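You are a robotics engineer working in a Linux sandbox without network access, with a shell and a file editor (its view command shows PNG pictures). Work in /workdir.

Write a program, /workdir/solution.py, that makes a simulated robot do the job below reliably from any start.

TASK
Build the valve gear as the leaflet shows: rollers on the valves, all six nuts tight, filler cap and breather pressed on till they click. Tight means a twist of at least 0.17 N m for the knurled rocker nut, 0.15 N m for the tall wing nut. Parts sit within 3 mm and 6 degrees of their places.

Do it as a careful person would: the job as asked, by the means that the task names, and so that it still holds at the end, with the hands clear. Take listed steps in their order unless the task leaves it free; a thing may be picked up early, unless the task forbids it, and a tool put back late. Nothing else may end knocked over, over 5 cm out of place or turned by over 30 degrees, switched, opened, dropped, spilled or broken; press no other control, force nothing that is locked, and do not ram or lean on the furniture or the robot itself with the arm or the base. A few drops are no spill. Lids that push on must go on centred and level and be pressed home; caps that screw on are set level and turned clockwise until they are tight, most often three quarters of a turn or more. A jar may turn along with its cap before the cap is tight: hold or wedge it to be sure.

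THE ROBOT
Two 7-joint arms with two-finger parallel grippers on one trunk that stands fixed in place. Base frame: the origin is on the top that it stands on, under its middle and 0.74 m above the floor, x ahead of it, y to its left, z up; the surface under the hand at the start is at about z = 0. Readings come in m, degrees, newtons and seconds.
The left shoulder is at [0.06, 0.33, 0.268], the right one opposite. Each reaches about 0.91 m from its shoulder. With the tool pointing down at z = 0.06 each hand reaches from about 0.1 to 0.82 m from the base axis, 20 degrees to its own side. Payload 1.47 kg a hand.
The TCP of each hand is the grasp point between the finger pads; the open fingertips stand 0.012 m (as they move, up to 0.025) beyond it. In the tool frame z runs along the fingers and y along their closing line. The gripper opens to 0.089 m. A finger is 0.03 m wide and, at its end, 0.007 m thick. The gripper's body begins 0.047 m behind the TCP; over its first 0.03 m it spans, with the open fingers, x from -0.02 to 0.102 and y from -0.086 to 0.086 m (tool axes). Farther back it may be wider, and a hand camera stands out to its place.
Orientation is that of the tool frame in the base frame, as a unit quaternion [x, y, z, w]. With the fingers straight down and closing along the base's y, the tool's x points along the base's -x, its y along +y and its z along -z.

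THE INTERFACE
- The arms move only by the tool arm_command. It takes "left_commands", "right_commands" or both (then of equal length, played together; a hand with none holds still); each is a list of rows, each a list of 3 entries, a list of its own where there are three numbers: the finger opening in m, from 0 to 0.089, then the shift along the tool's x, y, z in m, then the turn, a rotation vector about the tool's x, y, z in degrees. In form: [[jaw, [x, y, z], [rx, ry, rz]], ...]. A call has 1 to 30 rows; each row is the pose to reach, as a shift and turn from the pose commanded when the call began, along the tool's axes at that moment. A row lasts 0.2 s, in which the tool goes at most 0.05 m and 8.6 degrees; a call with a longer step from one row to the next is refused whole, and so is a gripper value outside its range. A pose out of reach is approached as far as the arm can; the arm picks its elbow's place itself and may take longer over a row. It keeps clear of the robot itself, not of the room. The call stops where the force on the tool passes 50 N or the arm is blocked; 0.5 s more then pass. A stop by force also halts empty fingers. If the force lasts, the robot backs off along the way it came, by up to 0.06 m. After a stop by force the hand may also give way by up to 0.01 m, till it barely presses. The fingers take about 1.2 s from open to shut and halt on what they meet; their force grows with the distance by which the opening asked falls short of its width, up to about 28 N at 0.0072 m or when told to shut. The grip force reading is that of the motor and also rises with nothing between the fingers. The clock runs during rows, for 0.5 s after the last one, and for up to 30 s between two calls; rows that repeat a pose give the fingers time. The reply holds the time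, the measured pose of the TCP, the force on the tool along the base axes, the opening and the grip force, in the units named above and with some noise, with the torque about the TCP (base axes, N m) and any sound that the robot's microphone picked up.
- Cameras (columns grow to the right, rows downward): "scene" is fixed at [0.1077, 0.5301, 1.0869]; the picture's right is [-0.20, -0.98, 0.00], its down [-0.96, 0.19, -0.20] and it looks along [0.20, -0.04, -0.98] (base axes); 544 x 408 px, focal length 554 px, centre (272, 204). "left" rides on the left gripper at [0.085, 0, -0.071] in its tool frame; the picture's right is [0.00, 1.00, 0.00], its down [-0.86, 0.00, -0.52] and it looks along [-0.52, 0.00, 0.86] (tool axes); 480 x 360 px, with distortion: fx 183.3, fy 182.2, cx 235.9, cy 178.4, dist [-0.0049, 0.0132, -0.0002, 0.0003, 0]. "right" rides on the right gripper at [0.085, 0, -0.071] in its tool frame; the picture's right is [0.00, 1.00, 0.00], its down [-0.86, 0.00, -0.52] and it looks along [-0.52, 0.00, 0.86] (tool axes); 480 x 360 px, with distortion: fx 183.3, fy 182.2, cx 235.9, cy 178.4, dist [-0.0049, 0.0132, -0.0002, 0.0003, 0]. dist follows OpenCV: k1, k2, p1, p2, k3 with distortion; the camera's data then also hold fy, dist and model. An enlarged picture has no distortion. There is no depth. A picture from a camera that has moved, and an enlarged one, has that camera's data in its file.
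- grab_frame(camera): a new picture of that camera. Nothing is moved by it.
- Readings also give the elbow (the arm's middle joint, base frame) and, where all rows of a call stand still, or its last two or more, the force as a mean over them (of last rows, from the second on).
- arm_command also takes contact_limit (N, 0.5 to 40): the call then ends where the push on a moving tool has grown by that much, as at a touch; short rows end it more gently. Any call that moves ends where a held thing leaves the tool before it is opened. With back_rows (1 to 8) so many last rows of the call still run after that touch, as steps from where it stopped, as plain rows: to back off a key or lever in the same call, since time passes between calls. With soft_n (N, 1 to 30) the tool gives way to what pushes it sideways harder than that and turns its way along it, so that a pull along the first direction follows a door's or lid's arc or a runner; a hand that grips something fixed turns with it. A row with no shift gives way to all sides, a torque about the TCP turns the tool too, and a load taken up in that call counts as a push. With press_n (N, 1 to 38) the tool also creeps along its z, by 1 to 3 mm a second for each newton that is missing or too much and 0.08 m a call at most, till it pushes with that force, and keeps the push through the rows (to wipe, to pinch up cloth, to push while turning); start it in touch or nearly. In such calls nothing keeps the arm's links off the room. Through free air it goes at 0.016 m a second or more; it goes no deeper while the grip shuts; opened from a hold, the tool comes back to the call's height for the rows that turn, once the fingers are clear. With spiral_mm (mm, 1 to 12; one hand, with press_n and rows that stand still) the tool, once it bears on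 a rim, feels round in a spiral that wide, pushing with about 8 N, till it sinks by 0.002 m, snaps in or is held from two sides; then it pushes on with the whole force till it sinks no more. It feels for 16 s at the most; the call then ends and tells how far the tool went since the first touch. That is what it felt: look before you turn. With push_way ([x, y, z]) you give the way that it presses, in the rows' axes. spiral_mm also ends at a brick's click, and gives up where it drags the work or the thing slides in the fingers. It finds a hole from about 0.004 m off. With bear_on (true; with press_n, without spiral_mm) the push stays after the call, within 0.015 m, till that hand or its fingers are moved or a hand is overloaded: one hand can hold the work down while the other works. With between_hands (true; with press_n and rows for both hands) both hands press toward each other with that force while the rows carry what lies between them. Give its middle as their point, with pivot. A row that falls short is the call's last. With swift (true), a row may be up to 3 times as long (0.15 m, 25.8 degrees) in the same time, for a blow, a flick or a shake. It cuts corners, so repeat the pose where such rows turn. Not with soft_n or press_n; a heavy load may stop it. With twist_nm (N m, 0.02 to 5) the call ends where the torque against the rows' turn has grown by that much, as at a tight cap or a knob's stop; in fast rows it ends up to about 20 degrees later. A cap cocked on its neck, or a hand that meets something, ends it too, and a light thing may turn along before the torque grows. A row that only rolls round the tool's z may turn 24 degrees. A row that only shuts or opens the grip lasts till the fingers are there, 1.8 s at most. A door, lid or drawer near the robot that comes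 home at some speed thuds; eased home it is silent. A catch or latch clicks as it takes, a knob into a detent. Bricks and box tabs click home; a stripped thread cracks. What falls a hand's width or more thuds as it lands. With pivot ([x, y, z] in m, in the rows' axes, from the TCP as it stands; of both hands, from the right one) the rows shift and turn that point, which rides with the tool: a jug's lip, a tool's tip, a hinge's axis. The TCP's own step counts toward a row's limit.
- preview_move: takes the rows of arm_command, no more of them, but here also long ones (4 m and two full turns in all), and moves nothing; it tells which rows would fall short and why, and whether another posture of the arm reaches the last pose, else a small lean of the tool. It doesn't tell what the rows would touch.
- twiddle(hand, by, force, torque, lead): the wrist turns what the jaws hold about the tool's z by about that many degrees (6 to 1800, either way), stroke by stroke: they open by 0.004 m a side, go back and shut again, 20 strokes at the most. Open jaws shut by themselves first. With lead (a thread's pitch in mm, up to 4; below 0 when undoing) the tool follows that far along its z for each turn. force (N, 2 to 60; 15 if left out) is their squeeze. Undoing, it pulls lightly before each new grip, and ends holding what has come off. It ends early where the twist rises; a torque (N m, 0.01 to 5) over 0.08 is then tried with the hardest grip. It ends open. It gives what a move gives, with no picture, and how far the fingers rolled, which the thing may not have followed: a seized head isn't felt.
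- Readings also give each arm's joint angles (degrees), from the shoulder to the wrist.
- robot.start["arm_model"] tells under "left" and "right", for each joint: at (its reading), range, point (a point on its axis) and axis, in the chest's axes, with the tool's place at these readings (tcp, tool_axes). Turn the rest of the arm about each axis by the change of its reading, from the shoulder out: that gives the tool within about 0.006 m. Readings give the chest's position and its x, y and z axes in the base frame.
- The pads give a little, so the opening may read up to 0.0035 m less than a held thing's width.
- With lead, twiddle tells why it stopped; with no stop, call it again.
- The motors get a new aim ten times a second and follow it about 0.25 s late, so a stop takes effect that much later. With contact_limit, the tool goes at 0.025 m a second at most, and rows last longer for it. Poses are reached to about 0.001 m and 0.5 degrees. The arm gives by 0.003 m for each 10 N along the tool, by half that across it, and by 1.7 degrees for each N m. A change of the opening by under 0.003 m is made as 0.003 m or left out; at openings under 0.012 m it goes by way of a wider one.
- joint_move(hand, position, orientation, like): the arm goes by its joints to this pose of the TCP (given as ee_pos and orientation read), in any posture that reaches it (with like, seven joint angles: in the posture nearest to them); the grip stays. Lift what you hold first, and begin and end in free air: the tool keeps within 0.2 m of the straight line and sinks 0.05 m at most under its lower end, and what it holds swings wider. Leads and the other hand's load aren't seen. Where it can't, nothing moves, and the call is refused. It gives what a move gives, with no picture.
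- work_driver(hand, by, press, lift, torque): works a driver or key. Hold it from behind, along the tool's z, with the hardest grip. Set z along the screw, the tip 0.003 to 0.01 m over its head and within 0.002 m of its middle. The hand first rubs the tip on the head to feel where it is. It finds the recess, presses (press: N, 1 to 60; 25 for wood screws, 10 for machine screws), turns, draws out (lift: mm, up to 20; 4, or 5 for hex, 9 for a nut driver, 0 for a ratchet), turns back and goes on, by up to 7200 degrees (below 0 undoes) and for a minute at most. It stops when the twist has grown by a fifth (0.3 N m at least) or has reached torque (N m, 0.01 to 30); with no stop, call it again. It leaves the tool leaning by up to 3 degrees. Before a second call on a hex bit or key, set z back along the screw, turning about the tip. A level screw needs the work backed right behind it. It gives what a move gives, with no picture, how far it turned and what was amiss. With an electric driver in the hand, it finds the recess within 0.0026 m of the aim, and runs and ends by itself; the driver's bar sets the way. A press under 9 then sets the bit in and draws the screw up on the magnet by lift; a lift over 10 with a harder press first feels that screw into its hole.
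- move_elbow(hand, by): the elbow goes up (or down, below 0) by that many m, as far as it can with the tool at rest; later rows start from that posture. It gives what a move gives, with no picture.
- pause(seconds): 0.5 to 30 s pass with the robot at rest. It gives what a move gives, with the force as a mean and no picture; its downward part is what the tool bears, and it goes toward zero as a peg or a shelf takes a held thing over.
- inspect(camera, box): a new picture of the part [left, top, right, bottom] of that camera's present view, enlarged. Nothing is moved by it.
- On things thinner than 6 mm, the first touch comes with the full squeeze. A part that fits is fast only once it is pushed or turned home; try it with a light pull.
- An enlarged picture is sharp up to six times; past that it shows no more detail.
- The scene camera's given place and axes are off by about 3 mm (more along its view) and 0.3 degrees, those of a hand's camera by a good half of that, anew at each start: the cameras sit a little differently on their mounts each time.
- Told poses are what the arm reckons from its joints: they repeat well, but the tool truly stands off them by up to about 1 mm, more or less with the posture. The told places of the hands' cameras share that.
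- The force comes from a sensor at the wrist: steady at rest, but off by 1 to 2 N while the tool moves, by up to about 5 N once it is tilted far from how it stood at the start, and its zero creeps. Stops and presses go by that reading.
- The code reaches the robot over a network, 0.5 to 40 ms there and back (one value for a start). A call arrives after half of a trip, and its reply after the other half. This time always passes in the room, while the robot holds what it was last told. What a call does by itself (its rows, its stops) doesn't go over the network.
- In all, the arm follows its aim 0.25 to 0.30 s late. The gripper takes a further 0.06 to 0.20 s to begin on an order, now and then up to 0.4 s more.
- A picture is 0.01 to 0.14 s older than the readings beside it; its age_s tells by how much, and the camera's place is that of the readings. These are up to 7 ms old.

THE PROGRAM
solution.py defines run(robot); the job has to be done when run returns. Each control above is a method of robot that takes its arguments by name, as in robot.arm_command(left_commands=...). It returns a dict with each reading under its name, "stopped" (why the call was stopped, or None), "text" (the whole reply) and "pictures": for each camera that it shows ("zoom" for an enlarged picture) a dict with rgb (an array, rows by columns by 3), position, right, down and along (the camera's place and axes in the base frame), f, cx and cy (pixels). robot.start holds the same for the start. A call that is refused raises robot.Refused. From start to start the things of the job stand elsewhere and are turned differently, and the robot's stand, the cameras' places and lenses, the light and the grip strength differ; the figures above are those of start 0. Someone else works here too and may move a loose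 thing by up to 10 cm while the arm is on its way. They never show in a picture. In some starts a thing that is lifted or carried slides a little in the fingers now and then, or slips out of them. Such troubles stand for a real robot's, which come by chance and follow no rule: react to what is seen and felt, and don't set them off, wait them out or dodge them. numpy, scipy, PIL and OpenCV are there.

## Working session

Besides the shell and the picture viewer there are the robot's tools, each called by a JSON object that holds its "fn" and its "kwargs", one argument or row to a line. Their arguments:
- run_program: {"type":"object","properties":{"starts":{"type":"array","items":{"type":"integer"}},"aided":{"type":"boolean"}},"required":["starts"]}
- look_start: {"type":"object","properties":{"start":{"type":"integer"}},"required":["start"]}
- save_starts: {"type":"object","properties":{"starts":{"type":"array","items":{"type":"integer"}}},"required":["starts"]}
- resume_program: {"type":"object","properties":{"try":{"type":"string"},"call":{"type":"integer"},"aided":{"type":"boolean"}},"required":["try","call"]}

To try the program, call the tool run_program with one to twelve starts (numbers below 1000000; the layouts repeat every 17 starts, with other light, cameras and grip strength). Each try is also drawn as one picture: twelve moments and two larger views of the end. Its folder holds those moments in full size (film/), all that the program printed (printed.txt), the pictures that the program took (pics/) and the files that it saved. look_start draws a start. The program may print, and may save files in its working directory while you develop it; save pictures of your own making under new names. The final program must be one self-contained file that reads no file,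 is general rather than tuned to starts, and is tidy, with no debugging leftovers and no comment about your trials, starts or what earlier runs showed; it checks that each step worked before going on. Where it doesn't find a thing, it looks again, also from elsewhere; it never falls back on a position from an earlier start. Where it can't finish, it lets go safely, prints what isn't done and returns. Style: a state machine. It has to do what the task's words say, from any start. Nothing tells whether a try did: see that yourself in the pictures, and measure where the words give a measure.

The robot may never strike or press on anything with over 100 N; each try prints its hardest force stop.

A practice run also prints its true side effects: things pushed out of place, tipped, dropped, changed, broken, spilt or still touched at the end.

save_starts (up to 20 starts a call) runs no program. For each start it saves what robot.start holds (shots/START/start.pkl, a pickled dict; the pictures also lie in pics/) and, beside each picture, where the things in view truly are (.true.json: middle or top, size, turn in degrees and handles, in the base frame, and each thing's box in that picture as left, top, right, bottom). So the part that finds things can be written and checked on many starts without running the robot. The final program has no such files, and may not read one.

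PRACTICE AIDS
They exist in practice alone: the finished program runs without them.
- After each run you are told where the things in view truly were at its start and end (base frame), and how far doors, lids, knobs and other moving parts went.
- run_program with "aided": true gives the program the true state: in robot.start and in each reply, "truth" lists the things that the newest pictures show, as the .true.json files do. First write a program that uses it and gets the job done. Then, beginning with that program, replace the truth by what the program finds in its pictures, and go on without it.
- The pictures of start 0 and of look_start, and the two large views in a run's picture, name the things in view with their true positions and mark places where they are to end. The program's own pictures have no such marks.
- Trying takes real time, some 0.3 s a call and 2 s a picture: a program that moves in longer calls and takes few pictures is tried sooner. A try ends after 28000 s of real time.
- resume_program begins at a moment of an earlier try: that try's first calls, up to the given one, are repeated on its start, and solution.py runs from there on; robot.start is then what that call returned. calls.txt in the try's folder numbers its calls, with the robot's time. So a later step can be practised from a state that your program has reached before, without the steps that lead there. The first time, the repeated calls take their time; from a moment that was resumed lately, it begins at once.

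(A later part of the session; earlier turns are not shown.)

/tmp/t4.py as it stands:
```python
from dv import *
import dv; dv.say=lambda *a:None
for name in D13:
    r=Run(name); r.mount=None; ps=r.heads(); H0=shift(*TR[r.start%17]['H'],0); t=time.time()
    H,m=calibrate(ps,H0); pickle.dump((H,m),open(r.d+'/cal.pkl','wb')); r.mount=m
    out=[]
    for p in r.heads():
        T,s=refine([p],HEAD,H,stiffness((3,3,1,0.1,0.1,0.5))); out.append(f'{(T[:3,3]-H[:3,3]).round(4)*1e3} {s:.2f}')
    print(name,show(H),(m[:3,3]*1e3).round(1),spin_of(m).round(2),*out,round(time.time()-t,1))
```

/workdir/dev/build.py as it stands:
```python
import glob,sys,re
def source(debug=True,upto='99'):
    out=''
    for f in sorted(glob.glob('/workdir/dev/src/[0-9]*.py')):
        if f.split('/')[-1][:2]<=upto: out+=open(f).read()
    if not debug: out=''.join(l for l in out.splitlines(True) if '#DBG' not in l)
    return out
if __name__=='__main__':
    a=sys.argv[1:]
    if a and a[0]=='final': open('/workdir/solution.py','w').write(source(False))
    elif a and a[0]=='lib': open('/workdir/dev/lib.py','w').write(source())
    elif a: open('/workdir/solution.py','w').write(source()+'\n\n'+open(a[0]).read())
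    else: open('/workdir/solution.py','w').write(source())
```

```bash
cd /workdir; sed -n 1,270p dev/src/70_job.py
```

```text
# ---------------------------------------------------------------- the job

class State(Enum):
    GET_READY = auto()
    SEARCH = auto()
    IDENTIFY = auto()
    CHOOSE = auto()
    MEASURE = auto()
    PLAN = auto()
    PICK = auto()
    LAY_DOWN = auto()
    FIT = auto()
    FASTEN = auto()
    CHECK = auto()
    RECOVER = auto()
    FINISH = auto()


PATIENCE = 20  # how many setbacks one part may take


class Job:
    """The state machine: each state is a method that does its step, checks it and names the next state."""

    def __init__(self, robot):
        self.bench = Bench([Chain(robot.start, side).foot for side in ("left", "right")])
        self.arm, self.idle_arm = Arm(robot, "left", self.bench), Arm(robot, "right", self.bench)
        self.steps = [(kind, seat) for kind in LEAFLET_ORDER for seat in kind.seats]
        self.part = self.stance = self.origin = self.lost_at = None
        self.to_seat, self.surveys = True, []
        self.searches = self.setbacks = self.retries = 0  # since a part was last found, fitted, picked

    @property
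    def kind(self):
        return self.steps[0][0]

    @property
    def seat(self):
        return self.bench.station @ self.steps[0][1]

    def run(self, state=State.GET_READY):
        while state:
            say(f"{self.arm.reply['t']:.0f} cpu{_time.process_time():.0f} {state.name} {len(self.steps)} {self.part.kind.name if self.part else ''}")  #DBG
            checkpoint(self, state)  #DBG
            try:
                state = getattr(self, state.name.lower())()
            except Trouble as trouble:
                say('TROUBLE', state.name, trouble)  #DBG
                self.setbacks += 1
                state = None if state is State.FINISH else State.RECOVER if self.setbacks < PATIENCE else State.FINISH
        if self.steps:
            left = Counter(kind.name for kind, _ in self.steps)
            print("Not done:", ", ".join(f"{name} ({count})" for name, count in left.items()))

    # -- finding the station and the parts

    def get_ready(self):
        arm, bench = self.arm, self.bench
        self.idle_arm.travel(shift(0.25, -0.6, 0.36) @ tool_down(150))
        for x, y in ((0.36, 0.3), (0.36, 0.05), (0.36, 0.52), (0.44, 0.2)):
            arm.travel(shift(x, y, 0.42) @ tool_down(180, 20))
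            wide = arm.picture()
            station = find_station(wide)
            if station is not None:
                bench.station, bench.leaflet = station, find_leaflet(wide, station)
                say('leaflet', show(bench.leaflet))  #DBG
                break
        else:
            raise Trouble("the head is not in sight")
        bench.parts = [Part(kind, bench.station @ home) for kind in LEAFLET_ORDER for home in kind.homes]
        self.spot(wide, [COVERS, GASKETS])
        views = []
        for yaw in (180, 90, 0, 270):
            views.append(arm.look(corners(HEAD, bench.station), 0.27, 0.0, views[-1:], yaw, at=HEAD))
        bench.station, arm.mount = calibrate(views, bench.station)
        say('calibrated', show(bench.station), (arm.mount[:3, 3] / MM).round(1))  #DBG
        for part, home in zip(bench.parts, (home for kind in LEAFLET_ORDER for home in kind.homes)):
            part.T = bench.station @ home
        return State.SEARCH

    def search(self):
        """Looks the bench over, each time from other places; after the first time, only till nothing is missing."""
        arm, bench, earlier = self.arm, self.bench, list(self.surveys)
        grid = carry(bench.station, box_of_shifts((320, 400, 0), 20) + 0.012 * Z)
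        grid = grid[bench.covers(grid) & (grid[:, 0] > -0.02) & (HEAD.solids.at(bench.station).distance(grid) > 0)]
        close = np.linalg.norm(grid[:, None] - grid, axis=2) < 0.13
        urge = np.ones(len(grid))
        if self.lost_at is not None:
            urge += 20 * np.exp(-0.5 * (np.linalg.norm(grid - self.lost_at, axis=1) / 0.07) ** 2)
        self.searches, self.setbacks = self.searches + 1, self.setbacks + 1
        if self.searches > 1:
            bench.mirages = []
        while (close @ urge).max() > 2.5 and (not earlier or bench.missing()):
            i = np.argmax((close @ urge) * (1 - 0.5 * np.linalg.norm(grid - arm.T[:3, 3], axis=1)))
            targets = grid[close[i] & (urge > 0)]
            urge[close[i]] = np.maximum(0, urge[close[i]] - 0.35)
            try:
                picture = arm.look(np.vstack([targets, grid[i]]), 0.33, 0.06, earlier[-12:], opening=0.03)
            except Trouble:
                urge[close[i]] = 0
                continue
            self.surveys.append(picture)
            self.spot(picture, self.sought())
            seen = np.ones(len(grid), bool)
            for offset in (0.03 * X, -0.03 * X, 0.03 * Y, -0.03 * Y):
                seen &= picture.inside(picture.project(grid + offset)) & ~picture.hand.hide(grid + offset, picture.eye)
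            fixed = bench.solids(*bench.loose())
            urge[seen & ~fixed.hide(grid + 0.015 * Z, picture.eye)] = 0
        if self.searches > 1:
            for kind, home in ((kind, home) for kind in bench.missing() for home in kind.homes):
                bench.note(Part(kind, bench.station @ home, 0.7))
        self.lost_at = None
        return State.IDENTIFY

    def sought(self, *also):
        """The kinds that an unknown thing may be: those that are missing, and small ones that may have been moved."""
        return [kind for kind in LEAFLET_ORDER if kind in (*also, *self.bench.missing())
                or kind.is_small and not kind.homes and self.bench.loose(kind)]

    def spot(self, picture, kinds):
        """Notes the parts that a picture just taken shows, enlarging each small thing to tell what it is."""
        bench, tried, more = self.bench, [], True
        while more:
            more = False
            for pixel, length, choice in list(sightings(picture, bench, kinds)):
                point = picture.on_level(pixel, 0.01)
                if (not choice or not bench.covers(point[None])[0]
                        or any(span(pixel, at) < 4 and set(choice) <= set(others) for at, others in tried)):
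                    continue
                tried.append((pixel, choice))
                view = self.arm.picture(point[None], length / 2 * MM + 0.02) if choice[0].is_small else picture
                part = recognised([view], choice, point, length, bench, bench.solids(*bench.unsure()))
                more |= bench.note(part) and part.is_sure

    def identify(self):
        """While a part is missing, takes a close look at the things that may be it."""
        bench = self.bench
        say('known:', *(f'{p.kind.name[-5:]} {(p.centre / MM).round().astype(int).tolist()} {p.clarity:.2f};' for p in bench.loose() if not p.kind.homes))  #DBG
        doubtful = [part for part in bench.loose() if not part.is_sure or not part.measured and not part.stands
                    and (bench.surplus(part.kind) > 0 or self.searches > 2)]
        if bench.missing() and doubtful:
            self.examine(min(doubtful, key=lambda part: abs(part.clarity - 1) - 0.3 * (part.kind in bench.missing())))
            return State.IDENTIFY
        bench.parts = [part for part in bench.parts if part.is_sure]
        if bench.missing() and self.searches < 2:
            return State.SEARCH
        if not bench.loose(self.kind):
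            raise Trouble(f"no {self.kind.name} is in sight")
        self.searches = 0
        return State.CHOOSE

    def choose(self):
        if not self.steps or self.setbacks >= PATIENCE:
            return State.FINISH
        parts = self.bench.loose(self.kind)
        if not parts:
            return State.SEARCH
        self.part = min(parts, key=lambda part: (span(part.centre, self.seat[:3, 3]) > 0.06,
                                                 part.setbacks - part.measured - part.clarity))
        self.to_seat = True
        return State.MEASURE

    def measure(self):
        """Finds the exact pose of the chosen part, and of the parts beside it."""
        kind = self.part.kind
        for part in [self.part] + self.bench.neighbours(self.part, 0.03):
            if not part.measured and (part is self.part or not part.stands):
                self.examine(part)
            if self.part not in self.bench.loose(kind):
                return State.CHOOSE
        return State.PLAN

    def examine(self, part):
        """Fits a part to close pictures from several sides. It may turn out to be another kind, or not to be there."""
        arm, bench, kind, shape = self.arm, self.bench, part.kind, part.shape
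        others, pictures = bench.solids(part, *bench.unsure()), []

        def look():
            pictures.append(arm.look(corners(part.shape, part.T), 0.17 + 1.2 * shape.reach,
                                     0.015 if part.is_sure else 0.03, pictures, at=part, opening=0.04))

        look()
        look()
        fit = standing_fit(pictures, part, others) if part.stands else full_fit(pictures, kind, part.centre, bench, others)
        say('  examined', kind.name, [p.name for p in pictures], fit, 'from', show(part.T))  #DBG
        found = Part(kind, tidied(kind, fit.T), fit.clarity(kind))
        if found.clarity < 1.2 and kind.is_small:
            other = recognised(pictures, [k for k in self.sought(kind) if k.is_small], part.centre, 50, bench, others)
            found = max(found, other, key=lambda guess: guess.clarity)
        bench.forget(part)
        is_known = any(span(found.centre, other.centre) < 0.01 for other in bench.parts if other.is_sure)
        is_possible = found.stands or not found.kind.is_small or bench.can_lie(found)
        if not is_possible: say('  impossible', found.kind.name, show(found.T), found.clarity)  #DBG
        if is_known or not found.is_sure or not is_possible:
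            self.lost_at = part.centre if part.is_sure else self.lost_at
            return
        bench.mirages.pop()
        bench.parts.append(part)
        part.kind, part.T, part.clarity, part.measured = found.kind, found.T, found.clarity, True
        if tilt_of(part.T) > 2:
            look()
            fit = polished(pictures, part.shape, [part.T], bench, others)
            part.T = tidied(part.kind, fit.T)
            say('  third view', pictures[-1].name, fit)  #DBG
        part.T = shift(z=max(0.0, -carry(part.T, part.shape.cloud)[:, 2].min())) @ part.T

    # -- taking a part

    def plan(self):
        """Chooses a grasp: straight to the seat if one serves, else by way of a free spot, else a neighbour first."""
        arm, bench, part = self.arm, self.bench, self.part
        if self.to_seat and sits(part.kind, part.T, self.seat) and (part.is_fast or not part.kind.fastening):
            return self.next_step()
        beside = [other for other in bench.neighbours(part, 0.03) if other.measured]
        on_top = [other for other in beside if lies_on(other, part)]
        if not on_top:
            self.stance = at_part(arm, part, self.seat if self.to_seat else None)
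            if self.stance:
                self.to_seat = self.stance.to_seat
                say('  plan', 'seat' if self.to_seat else 'move', show(self.stance.T), 'G', show(self.stance.G), 'w', self.stance.width, 'open', self.stance.opening, round(self.stance.cost, 1))  #DBG
                return State.PICK
        part.setbacks, part.measured = part.setbacks + 1, False
        if not beside or part.setbacks > 3:
            raise Trouble(f"no grasp reaches the {part.kind.name}")
        self.part, self.to_seat = (on_top or beside)[0], False
        return State.MEASURE

    def pick(self):
        arm, bench, part, grasp = self.arm, self.bench, self.part, self.stance
        bench.failed_tools.append(grasp.T)
        is_on_stud = self.to_seat and part.kind.torque and span(part.T[:2, 3], self.seat[:2, 3]) < 0.003
        then = seat_path(part.kind, grasp.T)[1:] if is_on_stud else [grasp.T]
        arm.travel(shift(z=0.03) @ lifted(grasp.T, 0.015), then, grasp.opening)
        picture, others = arm.picture(corners(part.shape, part.T), 0.015), bench.solids(part)
        start = slide([picture], part.shape, part.T, box_of_shifts((2, 2, 0), 1), 0.8, others)
        fit = Fit.of([picture], part.shape, start, stiffness((1.5, 1.5, 0.3, 0.1, 0.1, 1.5)), others, prior=part.T)
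        say('  pre-grasp', picture.name, fit, ((fit.T[:3, 3] - part.T[:3, 3]) / MM).round(1))  #DBG
        part.measured = False
        if fit.edges < part.kind.plain - 0.1:
            bench.failed_tools.pop()
            raise Trouble(f"the {part.kind.name} is no longer where it was")
        tool, part.T = fit.T @ inverse(part.T) @ grasp.T, fit.T
        arm.go(shift(z=0.012) @ lifted(tool, 0.015))
        if not arm.feel(lifted(tool, 0.015), 5, 0.004):
            arm.feel(tool, 5, 0.003)
        if arm.off(tool) > 0.003:
            raise Trouble(f"the fingers were stopped {arm.off(tool):.3f} m short of the {part.kind.name}")
        arm.jaw(0.0)
        say('  gripped', arm.width, arm.force, ((arm.T[:3, 3] - tool[:3, 3]) / MM).round(1))  #DBG
        if not grasp.width - 0.005 < arm.width < grasp.width + (0.003 if self.to_seat else 0.007):
            raise Trouble(f"the fingers did not close on the {part.kind.name}")
        hold = inverse(arm.T) @ tool @ inverse(grasp.G)
        hold[1, 3] = inverse(grasp.G)[1, 3]
        arm.load, arm.hold, arm.held_width = part, hold, grasp.width
        self.origin, self.retries = part.T, 0
        if is_on_stud:
            return State.FASTEN
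        if arm.feel(shift(z=0.03) @ arm.aim, 12, 0.004):
            raise Trouble(f"the {part.kind.name} did not come up")
        bench.failed_tools.pop()
        arm.go(shift(z=0.025) @ arm.aim)
        self.measure_hold()
        return State.FIT if self.to_seat else State.LAY_DOWN

    def measure_hold(self, margin=0.015):
        """Finds how the part sits in the fingers, which it may have slid in; gives the picture."""
        arm, part = self.arm, self.arm.load
        shape, others = part.shape, self.bench.solids(part)
```

```bash
cd /workdir; sed -n 270,520p dev/src/70_job.py
```

```text
        shape, others = part.shape, self.bench.solids(part)
        if arm.width < arm.held_width - 0.0055:
            raise Trouble(f"the {part.kind.name} has slipped")
        picture = arm.picture(corners(shape, part.T), margin)
        fit = Fit.of([picture], shape, part.T, stiffness((0.6, 0.2, 0.3, 0.2, 0.2, 0.5), arm.T), others)
        poses = [about_centre(shape, part.T, arm.T[:3, 1] * a) for a in (0, -6, 6, -14, 14, -25, 25, -40, 40)]
        poses = best_shifts([picture], shape, poses, box_of_shifts((12, 0, 12), 1.5, arm.T), 1.2, others, 2)
        slid = best_of([Fit.of([picture], shape, T, stiffness((4, 0.4, 4, 1, 8, 2), arm.T), others) for T in poses]
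                       + [Fit.of([picture], shape, part.T, stiffness((3, 1, 3, 3, 6, 3), arm.T), others,
                                 tolerances=(4, 4, 3, 3, 2, 2, 1.5, 1, 0.7, 0.5))])
        say('  true', true_of(picture, part))  #DBG
        say('  hold', picture.name, *(f'{f} {((inverse(arm.T) @ f.T - arm.hold)[:3, 3] / MM).round(1)} {spin_of(inverse(arm.T) @ f.T @ inverse(arm.hold)).round(1)}' for f in (fit, slid)))  #DBG
        if slid.merit > fit.merit + (0 if fit.edges < min(part.kind.plain, slid.edges - 0.18) else 70):
            self.to_seat &= part.stands or span(spin_of(slid.T @ inverse(fit.T))) < 12
            fit = slid
        if fit.edges < part.kind.plain - 0.2:
            raise Trouble(f"the {part.kind.name} does not show in the fingers")
        arm.hold, part.T = inverse(arm.T) @ fit.T, fit.T
        return picture

    def let_go(self, opening, rise=0.05):
        self.arm.load = None
        self.arm.jaw(opening)
        self.arm.go(shift(z=rise) @ self.arm.aim, step=0.015)

    def lay_down(self):
        """Lays the part on a free spot, to take it better from there."""
        arm, part, found = self.arm, self.arm.load, at_rest(self.arm)
        if not found:
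            raise Trouble(f"there is no place to lay the {part.kind.name}")
        self.bench.failed_tools.append(found.T)
        arm.travel(shift(z=0.04) @ found.T, [found.T])
        arm.feel(shift(z=-0.002) @ found.T, 3, 0.003)
        say('  laid', show(part.T), arm.force)  #DBG
        self.bench.failed_tools.pop()
        part.T, part.moves = self.bench.levelled(part.shape, part.T), part.moves + 1
        self.setbacks += 1
        self.let_go(found.opening)
        return State.CHOOSE

    # -- fitting a part

    def fit(self):
        """Lines the part up over its seat by sight and lowers it until it bears."""
        arm, bench, part, kind = self.arm, self.bench, self.part, self.kind
        self.stance = at_seat(arm, kind, self.seat, inverse(arm.hold), arm.held_width, Relief(bench.solids(part)), 3 * MM)
        if not self.stance:
            return State.LAY_DOWN
        path = seat_path(kind, self.stance.T)
        arm.travel(path[0], path[1:])
        seat, arm.sounds = self.seat, ""
        for attempt in range(2):
            seat = self.line_up(seat)
            target = shift(z=kind.fall or -0.002) @ seat @ inverse(arm.hold)
            arm.feel(target, 6)
            height = part.T[2, 3] - seat[2, 3]
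            say(f'  lowered {attempt} to {height / MM:.1f}', arm.force, arm.reply['left_torque'], arm.reply['stopped'])  #DBG
            wanted = kind.entry - 0.002 if kind.fastening else kind.fall + 0.002
            wiggle = np.linspace(0.5, 2.5, 25) * np.sin(np.linspace(0, 6 * np.pi, 25))
            for options in ({"spiral_mm": 3}, {"turns": wiggle}):
                if height > wanted and not kind.fall and not (kind.is_round and "turns" in options):
                    arm.push(6, **options)
                    height = part.T[2, 3] - seat[2, 3]
                    say(f'  {list(options)[0]} to {height / MM:.1f}', arm.reply['stopped'], arm.force)  #DBG
            if height < wanted:
                return State.FASTEN
            arm.go(shift(z=kind.entry + 0.006 - height) @ arm.aim, step=0.01)
        raise Trouble(f"the {kind.name} does not go home")

    def line_up(self, seat):
        """Brings the part just above its seat, measuring both in one picture; gives the seat as seen from there."""
        arm, bench, part, kind = self.arm, self.bench, self.part, self.kind
        over = shift(z=kind.entry + 0.005)
        for _ in range(4):
            seat = nearest_likeness(kind, seat, part.T)
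            tool = over @ seat @ inverse(arm.hold)
            arm.go(pose((*tool[:2, 3], max(tool[2, 3], arm.T[2, 3])), tool[:3, :3]), step=0.02)
            if arm.off(tool) > 0.003 and arm.feel(tool, 4, 0.004):
                arm.go(shift(z=0.01) @ arm.aim)
            picture = self.measure_hold(0.04)
            if not self.to_seat:
                raise Trouble(f"the {kind.name} has turned in the fingers")
            head = Fit.of([picture], HEAD, bench.station, stiffness((1.5, 1.5, 0.5, 0.15, 0.15, 0.2)), bench.solids(HEAD))
            seat = nearest_likeness(kind, head.T @ self.steps[0][1], part.T)
            error = np.abs(corners(part.shape, over @ seat) - corners(part.shape, part.T))[:, :2].max()
            say('  head', head, ((head.T - bench.station)[:3, 3] / MM).round(1), f'error {error / MM:.1f}')  #DBG
            if error < 0.003:
                arm.go(over @ seat @ inverse(arm.hold))
                return seat
        raise Trouble(f"the {kind.name} cannot be lined up")

    def fasten(self):
        if self.kind.fastening:
            getattr(self, self.kind.fastening)()
        else:
            self.let_go(self.stance.opening)
        return State.CHECK

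    def twiddle(self):
        """Runs a knurled nut down its stud till it is tight."""
        arm, part = self.arm, self.part
        arm.load = None
        for _ in range(6):
            reply = arm.call("twiddle", hand=arm.side, by=1800, lead=NUT_PITCH / MM, torque=self.kind.torque + 0.05)
            say('  twiddle', show(arm.T), f'{((arm.T @ arm.hold)[2, 3] - self.seat[2, 3]) / MM:.1f}', reply.get('fingers rolled'), reply['stopped'], arm.sounds)  #DBG
            part.T, part.is_fast = arm.T @ arm.hold, "torque asked for" in (reply["stopped"] or "")
            if part.is_fast:
                break
        self.let_go(max(self.stance.opening, arm.width))
        if not part.is_fast:
            raise Trouble(f"the {part.kind.name} does not get tight")

    def strokes(self):
        """Screws a wing nut down by half turns, taking the fingers off and back in between, till it is tight."""
        arm, part, axis = self.arm, self.part, self.arm.aim
        arm.load = None
        for _ in range(30):
            gone = wrap(spin_of(inverse(axis) @ arm.aim)[2] - 90) + 90
            if gone > 150:
                axis, gone = shift(z=-WING_PITCH / 2) @ axis, gone - 180
                arm.jaw(0.02)
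                arm.rows([(0.02, (0, 0, -0.02), (0, 0, -19.9 * k)) for k in range(10)])
                arm.go(axis @ turn(Z, gone))
                arm.jaw(0.0)
            if arm.width < 0.003:
                break
            turns = np.linspace(0, min(180 - gone, 179.5), 10)[1:]
            reply = arm.rows([(0.0, (0, 0, WING_PITCH * a / 360), (0, 0, a)) for a in turns], twist_nm=0.1)
            say('  stroke', show(arm.T), f'{((arm.T @ arm.hold)[2, 3] - self.seat[2, 3]) / MM:.1f}', arm.force, arm.torque, (reply['stopped'] or '')[:60])  #DBG
            part.is_fast = bool(reply["stopped"]) and self.nip_up()
            part.T = arm.T @ arm.hold
            if part.is_fast:
                break
        self.let_go(0.02)
        if not part.is_fast:
            raise Trouble(f"the {part.kind.name} does not get tight")

    def nip_up(self):
        """Turns on in small steps; tells whether the twist at rest has passed that of a tight nut."""
        arm = self.arm
        for _ in range(10):
            arm.rows([(0.0, (0, 0, 0), (0, 0, min(k, 3))) for k in range(1, 7)])
            twist = arm.torque[2] + np.cross(arm.T[:3, 3] - self.seat[:3, 3], arm.force)[2]
            say('   nip', show(arm.T), arm.force, arm.torque, f'{twist:.3f}', arm.reply['stopped'], arm.sounds)  #DBG
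            if arm.torque[2] > self.kind.torque + 0.06:
                return True
        return False

    def press(self):
        """Presses the part on till it clicks: in the fingers and, if that does not do, with their shut tips."""
        arm, part = self.arm, self.part
        part.is_fast = self.clicks(15, 20, 25)
        part.T = pose((*part.T[:2, 3], self.seat[2, 3]), part.T[:3, :3])
        self.let_go(self.stance.opening, 0.04)
        if part.is_fast:
            return
        tips = pose(carry(part.T, (0, 0, part.shape.cloud[:, 2].max() + fingertip(0.0))), arm.aim[:3, :3])
        arm.jaw(0.0)
        arm.go(shift(z=0.016) @ tips)
        arm.feel(shift(z=-0.004) @ tips, 4)
        part.is_fast = arm.T[2, 3] < tips[2, 3] + 0.007 and self.clicks(25, 31, 37)
        arm.go(shift(z=0.04) @ arm.aim, step=0.015)
        if not part.is_fast:
            raise Trouble(f"the {part.kind.name} does not click")

    def clicks(self, *forces):
        """Presses down ever harder, till the click is heard; tells whether it was."""
        for force in forces:
            if "snap" not in self.arm.sounds:
                self.arm.push(force)
                say('  press', force, f'{(self.part.T[2, 3] - self.seat[2, 3]) / MM:.1f} {self.arm.T[2, 3] / MM:.1f}', self.arm.force, self.arm.sounds)  #DBG
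        return "snap" in self.arm.sounds

    def check(self):
        """Looks whether the part, now let go, sits in its place; if that is not plain, also from other sides."""
        arm, part, kind = self.arm, self.part, self.kind
        seat, others = nearest_likeness(kind, self.seat, part.T), self.bench.solids(part)
        if kind is WING_NUTS:
            seat = seat @ turn(Z, yaw_of(part.T) - yaw_of(seat))
        part.T, pictures = seat, [arm.picture(corners(part.shape, seat), 0.02)]
        while True:
            slack = (1.5, 1.5, 1, 1, 1, 4) if len(pictures) == 1 else (3, 3, 3, 3, 3, 6)
            fit = Fit.of(pictures, part.shape, seat, stiffness(slack), others)
            say('  check', [p.name for p in pictures], fit, ((fit.T - seat)[:3, 3] / MM).round(1), true_of(pictures[-1], part))  #DBG
            if fit.edges > kind.plain - 0.05 and sits(kind, fit.T, seat):
                return self.next_step()
            if len(pictures) == 3:
                raise Trouble(f"the {kind.name} does not sit in its place")
            pictures.append(arm.look(corners(part.shape, seat), 0.17 + part.shape.reach, 0.015, pictures, at=part))

    def next_step(self):
        self.part.fitted, self.part, self.setbacks = True, None, 0
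        self.steps.pop(0)
        return State.CHOOSE

    # -- when a step has failed

    def recover(self):
        """Goes on with the part if it is still in the fingers; else takes the hand away and looks for the part."""
        arm, bench, part = self.arm, self.bench, self.arm.load
        if bench.station is None:
            return State.GET_READY
        if part:
            arm.jaw(0.0)
            say('  holding', arm.width, arm.sounds, show(arm.T))  #DBG
        if part and arm.width > 0.002:
            self.retries += 1
            if arm.T[2, 3] < 0.2 and arm.feel(shift(z=0.04) @ arm.aim, 12, 0.004):
                self.let_go(min(arm.width + 0.008, WIDEST))
                return State.CHOOSE
            is_sound = arm.width > arm.held_width - 0.0055
            return State.FIT if is_sound and self.to_seat and self.retries % 3 == 1 else State.LAY_DOWN
        arm.load = None
        if part:
            self.lose(part)
        elif self.part in bench.parts:
            self.part.setbacks += 0.5
            if self.part.setbacks > 2.5 and not self.part.stands and not self.part.is_fast:
                bench.forget(self.part)
        if arm.T[2, 3] < 0.2:
            if not part and arm.opening < 0.001 < arm.width:
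                arm.jaw(min(arm.width + 0.008, WIDEST))
            arm.feel(arm.aim @ shift(z=-0.04), 10, 0.005)
        return State.IDENTIFY if part else State.CHOOSE

    def lose(self, part):
        """Notes where a part that has left the fingers is to be looked for: first where it may have dropped straight in."""
        self.bench.parts.remove(part)
        self.bench.mirages, self.lost_at, self.part = [], part.centre * (1, 1, 0), None
        for T in (self.origin, nearest_likeness(part.kind, self.seat, part.T) if part.kind is self.kind else self.origin):
            if span(T[:2, 3], part.T[:2, 3]) < 0.04:
                self.bench.note(Part(part.kind, T, 1.0))

    def finish(self):
        """Puts down whatever is still in the fingers and takes the hand clear of the work."""
        arm = self.arm
        if arm.load:
            with suppress(Trouble):
                self.lay_down()
        if arm.load:
            with suppress(Trouble):
                arm.feel(shift(z=-arm.aim[2, 3]) @ arm.aim, 4, 0.005)
            self.let_go(min(arm.width + 0.012, WIDEST))
        arm.go(raised(arm.aim, 0.25))
        return None


def run(robot):
    Job(robot).run()
```

```bash
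cd /workdir; ls runs | tail -15; ls dev; cat dev/t4.py; cat dev/ed.py; cat dev/tr.sh; cat dev/rnd.py | head -80; cat dev/sim.py
```

```text
024_start65
024_start66
024_start67
025_start68
025_start69
025_start70
025_start71
025_start72
025_start73
025_start75
025_start76
025_start77
025_start78
025_start81
025_start84
__pycache__
base.py
both.sh
build.py
calib0.py
calib1.py
colours.pkl
d1.py
d2.py
d3.py
d4.py
d5.py
d6.py
d7.py
d8.py
d9.py
dv.py
e1.py
e2.py
e3.py
e_close.py
e_rivals.py
e_score.py
e_spot.py
ed.py
fails022.pkl
flip.py
geo.py
ih.py
k12.npy
kin.py
lg.sh
lib.py
lint.py
mont.py
plans022.pkl
probe.pkl
reg.py
resume.py
rnd.py
sim.py
src
src_022
src_024
src_025
t.py
t1.py
t2.py
t3.py
t4.py
t_survey.py
tr.sh
truth.pkl
vt.py
x1.py
class DropJob(Job):
    def __init__(self, robot):
        super().__init__(robot)
        self.rng = np.random.default_rng(int(abs(np.asarray(robot.start["pictures"]["left"]["rgb"]).astype(int).sum())))
        self.dropped = set()

    def drop(self, where):
        arm = self.arm
        say('DROP', where, self.part.kind.name, show(self.part.T))
        arm.jaw(min(arm.width + 0.012, WIDEST))
        raise Trouble('dropped on purpose')

    def fit(self):
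        arm = self.arm
        if len(self.steps) not in self.dropped:
            self.dropped.add(len(self.steps))
            u, f = self.rng.random(), self.rng.uniform(0.1, 1.0)
            if u < P_LIFT:
                self.drop('lift')
            if u < P_LIFT + P_WAY:
                mid = arm.aim.copy()
                mid[:3, 3] += f * (self.seat[:3, 3] - self.part.T[:3, 3])
                mid[2, 3] = arm.aim[2, 3] + 0.15 - carry(self.part.T, self.part.shape.cloud)[:, 2].min()
                arm.travel(mid)
                self.drop('way')
        return super().fit()

    def finish(self):
        super().finish()
        if len(self.steps) > 1 and self.bench.station is not None:
            say('SKIPPED', self.kind.name)
            self.steps.pop(0)
            self.part, self.setbacks, self.searches, self.skips = None, 0, 0, getattr(self, 'skips', 0) + 1
            return State.CHOOSE if self.skips < 3 else None


P_LIFT, P_WAY, PATIENCE = 0.18, 0.12, 12


def run(robot):
    DropJob(robot).run()
def edit(p,*pairs):
    p='/workdir/dev/src/'+p; s=open(p).read()
    for a,b in pairs:
        assert s.count(a)==1,(p,a,s.count(a)); s=s.replace(a,b)
    open(p,'w').write(s)
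def between(p,start,end,new):
    p='/workdir/dev/src/'+p; s=open(p).read()
    assert s.count(start)==1,(p,start,s.count(start))
    i=s.index(start); j=s.index(end,i+1) if end else len(s)
    open(p,'w').write(s[:i]+new+s[j:])
#!/bin/bash
# troubles of a batch: tr.sh NNN
for d in /workdir/runs/$1_*; do echo "== $(basename $d) $(tail -1 $d/log.txt | cut -c1-40)"; grep -n "TROUBLE" $d/log.txt | awk -F: '{n=$1; $1=""; if ($0==p) c++; else { if (p!="") print f":"p" x"c; p=$0; c=1; f=n}} END {if (p!="") print f":"p" x"c}' | sed 's/TROUBLE //' | cut -c1-${3:-130} | head -${2:-6}; done
from sim import *
d0=pickle.load(open('/workdir/dev/fails022.pkl','rb'))[34]
def random_case(rng,mode):
    b=Bench(d0['feet']); b.station=shift(*TR[rng.integers(17)]['H'],0); b.leaflet=shift(0.24)
    arm=FakeArm(d0,b); solids=b.solids()
    kind=[GUIDES,GUIDES,ROCKERS,ROCKERS,ROCKERS,NUTS,NUTS,BREATHERS][rng.integers(8)] if mode!='drop' else [RODS,GUIDES,ROCKERS,NUTS,WING_NUTS,BREATHERS,CAPS][rng.integers(7)]
    rest=kind.rests[rng.integers(len(kind.rests))] if mode=='drop' else UPRIGHT
    while True:
        if mode=='base': c=b.feet[0]+spin(Z*rng.uniform(-110,110))@X*rng.uniform(0.085,0.16)
        else: c=carry(b.station,(rng.uniform(-0.13,0.13),rng.uniform(-0.2,0.2),0))
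        T=b.levelled(kind.shape,centred(kind.shape,turn(Z,rng.uniform(0,360))@rest,c+0.01*Z)); T=tidied(kind,T)
        P=carry(T,kind.shape.cloud)
        if P[:,2].min()<0.03 and solids.distance(P+0.0005*Z).min()>0 and solids.distance(P[P[:,2]>P[:,2].min()+0.003]).min()>0.002: break
    part=Part(kind,T); b.parts=[part]
    return arm,part,b.station@kind.seats[0]
if __name__=='__main__':
    mode,n=sys.argv[1],int(sys.argv[2]); cs=[]
    for k in range(n):
        arm,part,seat=random_case(np.random.default_rng(k),mode); t=time.time(); f=at_part(arm,part,seat); t=time.time()-t
        cs.append((f.cost if f else 99,bool(f and f.to_seat),t))
        if not f or len(sys.argv)>3:
            v=part.centre-arm.chain.foot
            print(k,part.kind.name,show(inverse(arm.bench.station)@part.T),f'r {span(v[:2]):.3f} dir {np.degrees(np.arctan2(v[1],v[0])):.0f} {t:.1f}s p{arm.previews}',tell(arm,part,f))
    cs=np.array(cs); print('none',(cs[:,0]==99).sum(),'seat',cs[:,1].sum(),'of',n,'cost pct',np.percentile(cs[:,0],[25,50,75,90]),'t',cs[:,2].mean(),cs[:,2].max())
from dv import *
import pickle
class FakeArm(Arm):
    def __init__(s,d,bench):
        s.chain=Chain.__new__(Chain); s.chain.__dict__.update(d['chain']); s.q=d['q']; s.T=s.aim=d['T']; s.bench=bench; s.load=None; s.width=s.opening=0.04; s.previews=0; s.side='left'
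    def reaches(s,T,opening):
        s.previews+=1; return s.chain.off_foot(T[None])[0]>0.011
def scene(d):
    b=Bench(d['feet']); b.station=d['station']; b.leaflet=shift(0.24)
    b.parts=[Part(LEAFLET_ORDER[k],T,fitted=f,measured=m) for k,T,f,m in d['parts']]
    for p in b.parts: p.T=shift(z=max(0.0,-carry(p.T,p.shape.cloud)[:,2].min()))@p.T
    steps=[(k,s) for k in LEAFLET_ORDER for s in k.seats][-d['steps']:]
    part=b.parts[d['i']]
    return FakeArm(d,b),part,(b.station@steps[0][1] if steps[0][0] is part.kind else None)
def tell(arm,part,f):
    if not f: return 'NONE'
    grip=[g for g in part.kind.grips if abs(g.width*MM-f.width)<1e-6]
    b=max(bite(f.G[None],faces(part.shape,g,w)[0],f.width)[0] for g in grip for w in range(len(g.ways)) if abs(g.ways[w][:3,1]@f.G[:3,1])>0.999)
    s=f"{'seat' if f.to_seat else 'move'} c{f.cost:.1f} lean {lean_of(f.T):.0f} skew {span(spin_of(f.T@inverse(part.T@f.G))):.0f} G {show(f.G)} w{f.width*1e3:.0f}/{f.opening*1e3:.0f} bite {b*1e3:.1f} foot {arm.chain.off_foot(f.T[None])[0]*1e3:.0f} gap {arm.bench.obstacles(part).gap(gripper(round(f.opening*1e3),round(f.width*1e3)).at(f.T))*1e3:.1f}"
    if not f.to_seat:
        arm.load,arm.hold,arm.held_width=part,inverse(f.G),f.width
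        r=at_rest(arm); arm.load=None
        if r: P=r.T@inverse(f.G); s+=f" -> tilt {tilt_of(P):.0f} lean {lean_of(r.T):.0f} low {carry(P,part.shape.cloud)[:,2].min()*1e3:.1f} c{r.cost:.1f}"
        else: s+=' -> NO REST'
    return s
if __name__=='__main__':
    for s,d in pickle.load(open('/workdir/dev/fails022.pkl','rb')).items():
        arm,part,seat=scene(d); t=time.time(); f=at_part(arm,part,seat); t=time.time()-t
        print(s,part.kind.name,f'{t:.1f}s p{arm.previews}',tell(arm,part,f))
```

View /workdir/runs/025_start70/film.png

```text
The path /workdir/runs/025_start70/film.png does not exist. Please provide a valid path.
```

```bash
cd /workdir; ls runs/025_start70 runs/025_start78 runs/025_start68 | head -50; cat dev/dv.py dev/resume.py; du -sh runs; df -h /workdir | tail -1
```

```text
runs/025_start68:
calls.txt
film
film.png
log.txt
pics
pictures.txt
printed.txt
solution.py
states.pkl
trace.txt

runs/025_start70:
log.txt
pics
pictures.txt
printed.txt
solution.py
states.pkl
trace.txt

runs/025_start78:
calls.txt
film
film.png
log.txt
pics
pictures.txt
printed.txt
solution.py
states.pkl
trace.txt
import sys,json,glob,pickle,time
sys.path.insert(0,'/workdir/dev')
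import build
exec(compile(build.source(),'/workdir/dev/lib.py','exec'))
open('/workdir/dev/lib.py','w').write(build.source())
from PIL import Image
np.set_printoptions(precision=4,suppress=True,linewidth=170)
def rundir(run): return glob.glob(f'/workdir/runs/{run:03d}_*')[0]
def raw(run,n):
    f=glob.glob(f'{rundir(run)}/pics/{n:03d}_*.png')[0]
    d=json.load(open(f[:-4]+'.json')); d['rgb']=np.array(Image.open(f).convert('RGB')); return d
def load(run,n,mount=None): return Picture(raw(run,n),mount)
def overlay(p,items,k=2,gain=1,crop=None,others=None):
    im=p.rgb if gain==1 else (255*(p.rgb/255.)**(1/gain)).astype(np.uint8)
    im=cv2.resize(im,None,fx=k,fy=k,interpolation=cv2.INTER_CUBIC); allp=[]
    for j,(s,T) in enumerate(items):
        _,px,n=p.outline(s,T,others); allp.append(px)
        for u in (px+0.5)*k-0.5: cv2.circle(im,tuple(np.round(u*16).astype(int).tolist()),14,[(0,255,255),(255,0,255),(0,255,0)][j%3],-1,cv2.LINE_AA,4)
    if crop is not None and len(np.vstack(allp)):
        a=np.vstack(allp); lo=np.maximum(0,(a.min(0)-crop)*k).astype(int); hi=((a.max(0)+crop)*k).astype(int); im=im[lo[1]:hi[1],lo[0]:hi[0]]
    return im
def save(ims,cols=1,out='/workdir/v/a.png',cell=None,labels=None):
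    if cell: ims=[cv2.resize(i,None,fx=min(cell[0]/i.shape[1],cell[1]/i.shape[0]),fy=min(cell[0]/i.shape[1],cell[1]/i.shape[0]),interpolation=cv2.INTER_AREA) for i in ims]
    h=max(i.shape[0] for i in ims); w=max(i.shape[1] for i in ims); cols=min(cols,len(ims))
    M=np.zeros((h*((len(ims)+cols-1)//cols),w*cols,3),np.uint8)
    for k,i in enumerate(ims):
        M[(k//cols)*h:(k//cols)*h+i.shape[0],(k%cols)*w:(k%cols)*w+i.shape[1]]=i
        if labels: cv2.putText(M,str(labels[k]),((k%cols)*w+3,(k//cols)*h+13),cv2.FONT_HERSHEY_SIMPLEX,0.42,(0,255,255),1,cv2.LINE_AA)
    Image.fromarray(M).save(out)
def say(*a): print(*a)
TR=pickle.load(open('/workdir/dev/truth.pkl','rb'))
class Run:
    def __init__(s,name):
        s.d=f'/workdir/runs/{name}'; s.start=int(name.split('start')[-1]); s.meta={}
        for l in open(s.d+'/pictures.txt'): m=eval(l); s.meta[m['n']]=m
        s.log=open(s.d+'/log.txt').read().split('\n'); s.mount=None; s.H=shift(*TR[s.start%17]['H'],0)
        if os.path.exists(s.d+'/cal.pkl'): s.H,s.mount=pickle.load(open(s.d+'/cal.pkl','rb'))
    def pic(s,n):
        f=glob.glob(f'{s.d}/pics/{n:03d}_*.png')[0]; d=json.load(open(f[:-4]+'.json')); d['rgb']=np.array(Image.open(f).convert('RGB')); m=s.meta[n]
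        p=Picture(d,np.array(m['tool']),m['width'],np.array(m['mount']) if s.mount is None else s.mount); p.name=n; p.tool=np.array(m['tool']); p.truth=m.get('truth'); p.width=m['width']; return p
    def heads(s): return [s.pic(int(l.split()[1])) for l in s.log if l.startswith('head ')]
    def survey(s): return [s.pic(int(l.split()[1])) for l in s.log if l[:1].isdigit()]
    def closes(s,name=''):
        for l in s.log:
            if l.startswith('close') and name in l:
                c=np.array(eval('['+l.split('[')[1])); ns=eval('['+l.split('[')[2]); nm=l[6:l.index('[')-1]
                th=[x for x in s.things() if x['name']==nm and span(x['centre'],c)<0.003]
                yield nm,c,(th[0] if th else None),[s.pic(n) for n in ns]
    def things(s): return pickle.load(open(s.d+'/things.pkl','rb'))
    def bench(s):
        b=Bench([np.array([0.06,0.33,0]),np.array([0.06,-0.33,0])]); b.station=s.H; b.leaflet=shift(0.24); return b
import os
D13=[f'013_start{s}' for s in (18,19,20,21,22,23,24,25,26,28,30,33)]
"""resume.py RUN TIME [STATE] [extra.py]: builds solution.py to go on from the checkpoint at that time"""
import sys,pickle,base64,os
sys.path.insert(0,'/workdir/dev'); import build
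def states(run):
    f=open(f'/workdir/runs/{run}/states.pkl','rb'); out=[]
    try:
        while True: out.append(pickle.load(f))
    except EOFError: return out
if __name__=='__main__':
    run,t=sys.argv[1],float(sys.argv[2]); rest=sys.argv[3:]
    extra=''.join(open(a).read() for a in rest if a.endswith('.py')); names=[a for a in rest if not a.endswith('.py')]
    d=min((d for d in states(run) if not names or d['state']==names[0]),key=lambda d:abs(d['t']-t))
    calls=[l.split() for l in open(f'/workdir/runs/{run}/calls.txt') if l[0].isdigit()]
    n=[c for c in calls if float(c[1])<=d['t']+0.051][-1]
    code=f'''

def run(robot):
    import base64
    job, state = restore(_pickle.loads(base64.b64decode({base64.b64encode(pickle.dumps(d))!r})), robot)
    job.arm.read(robot.start)
    if 'prepare' in globals(): state = prepare(job, state)
    job.run(state)
'''
    open('/workdir/solution.py','w').write(build.source()+code+'\n\n'+extra)
    print(d['t'],d['state'],d['steps'],'-> call',n)
2.5G	runs
/dev/vda        252G  3.9G   78G   5% /
```

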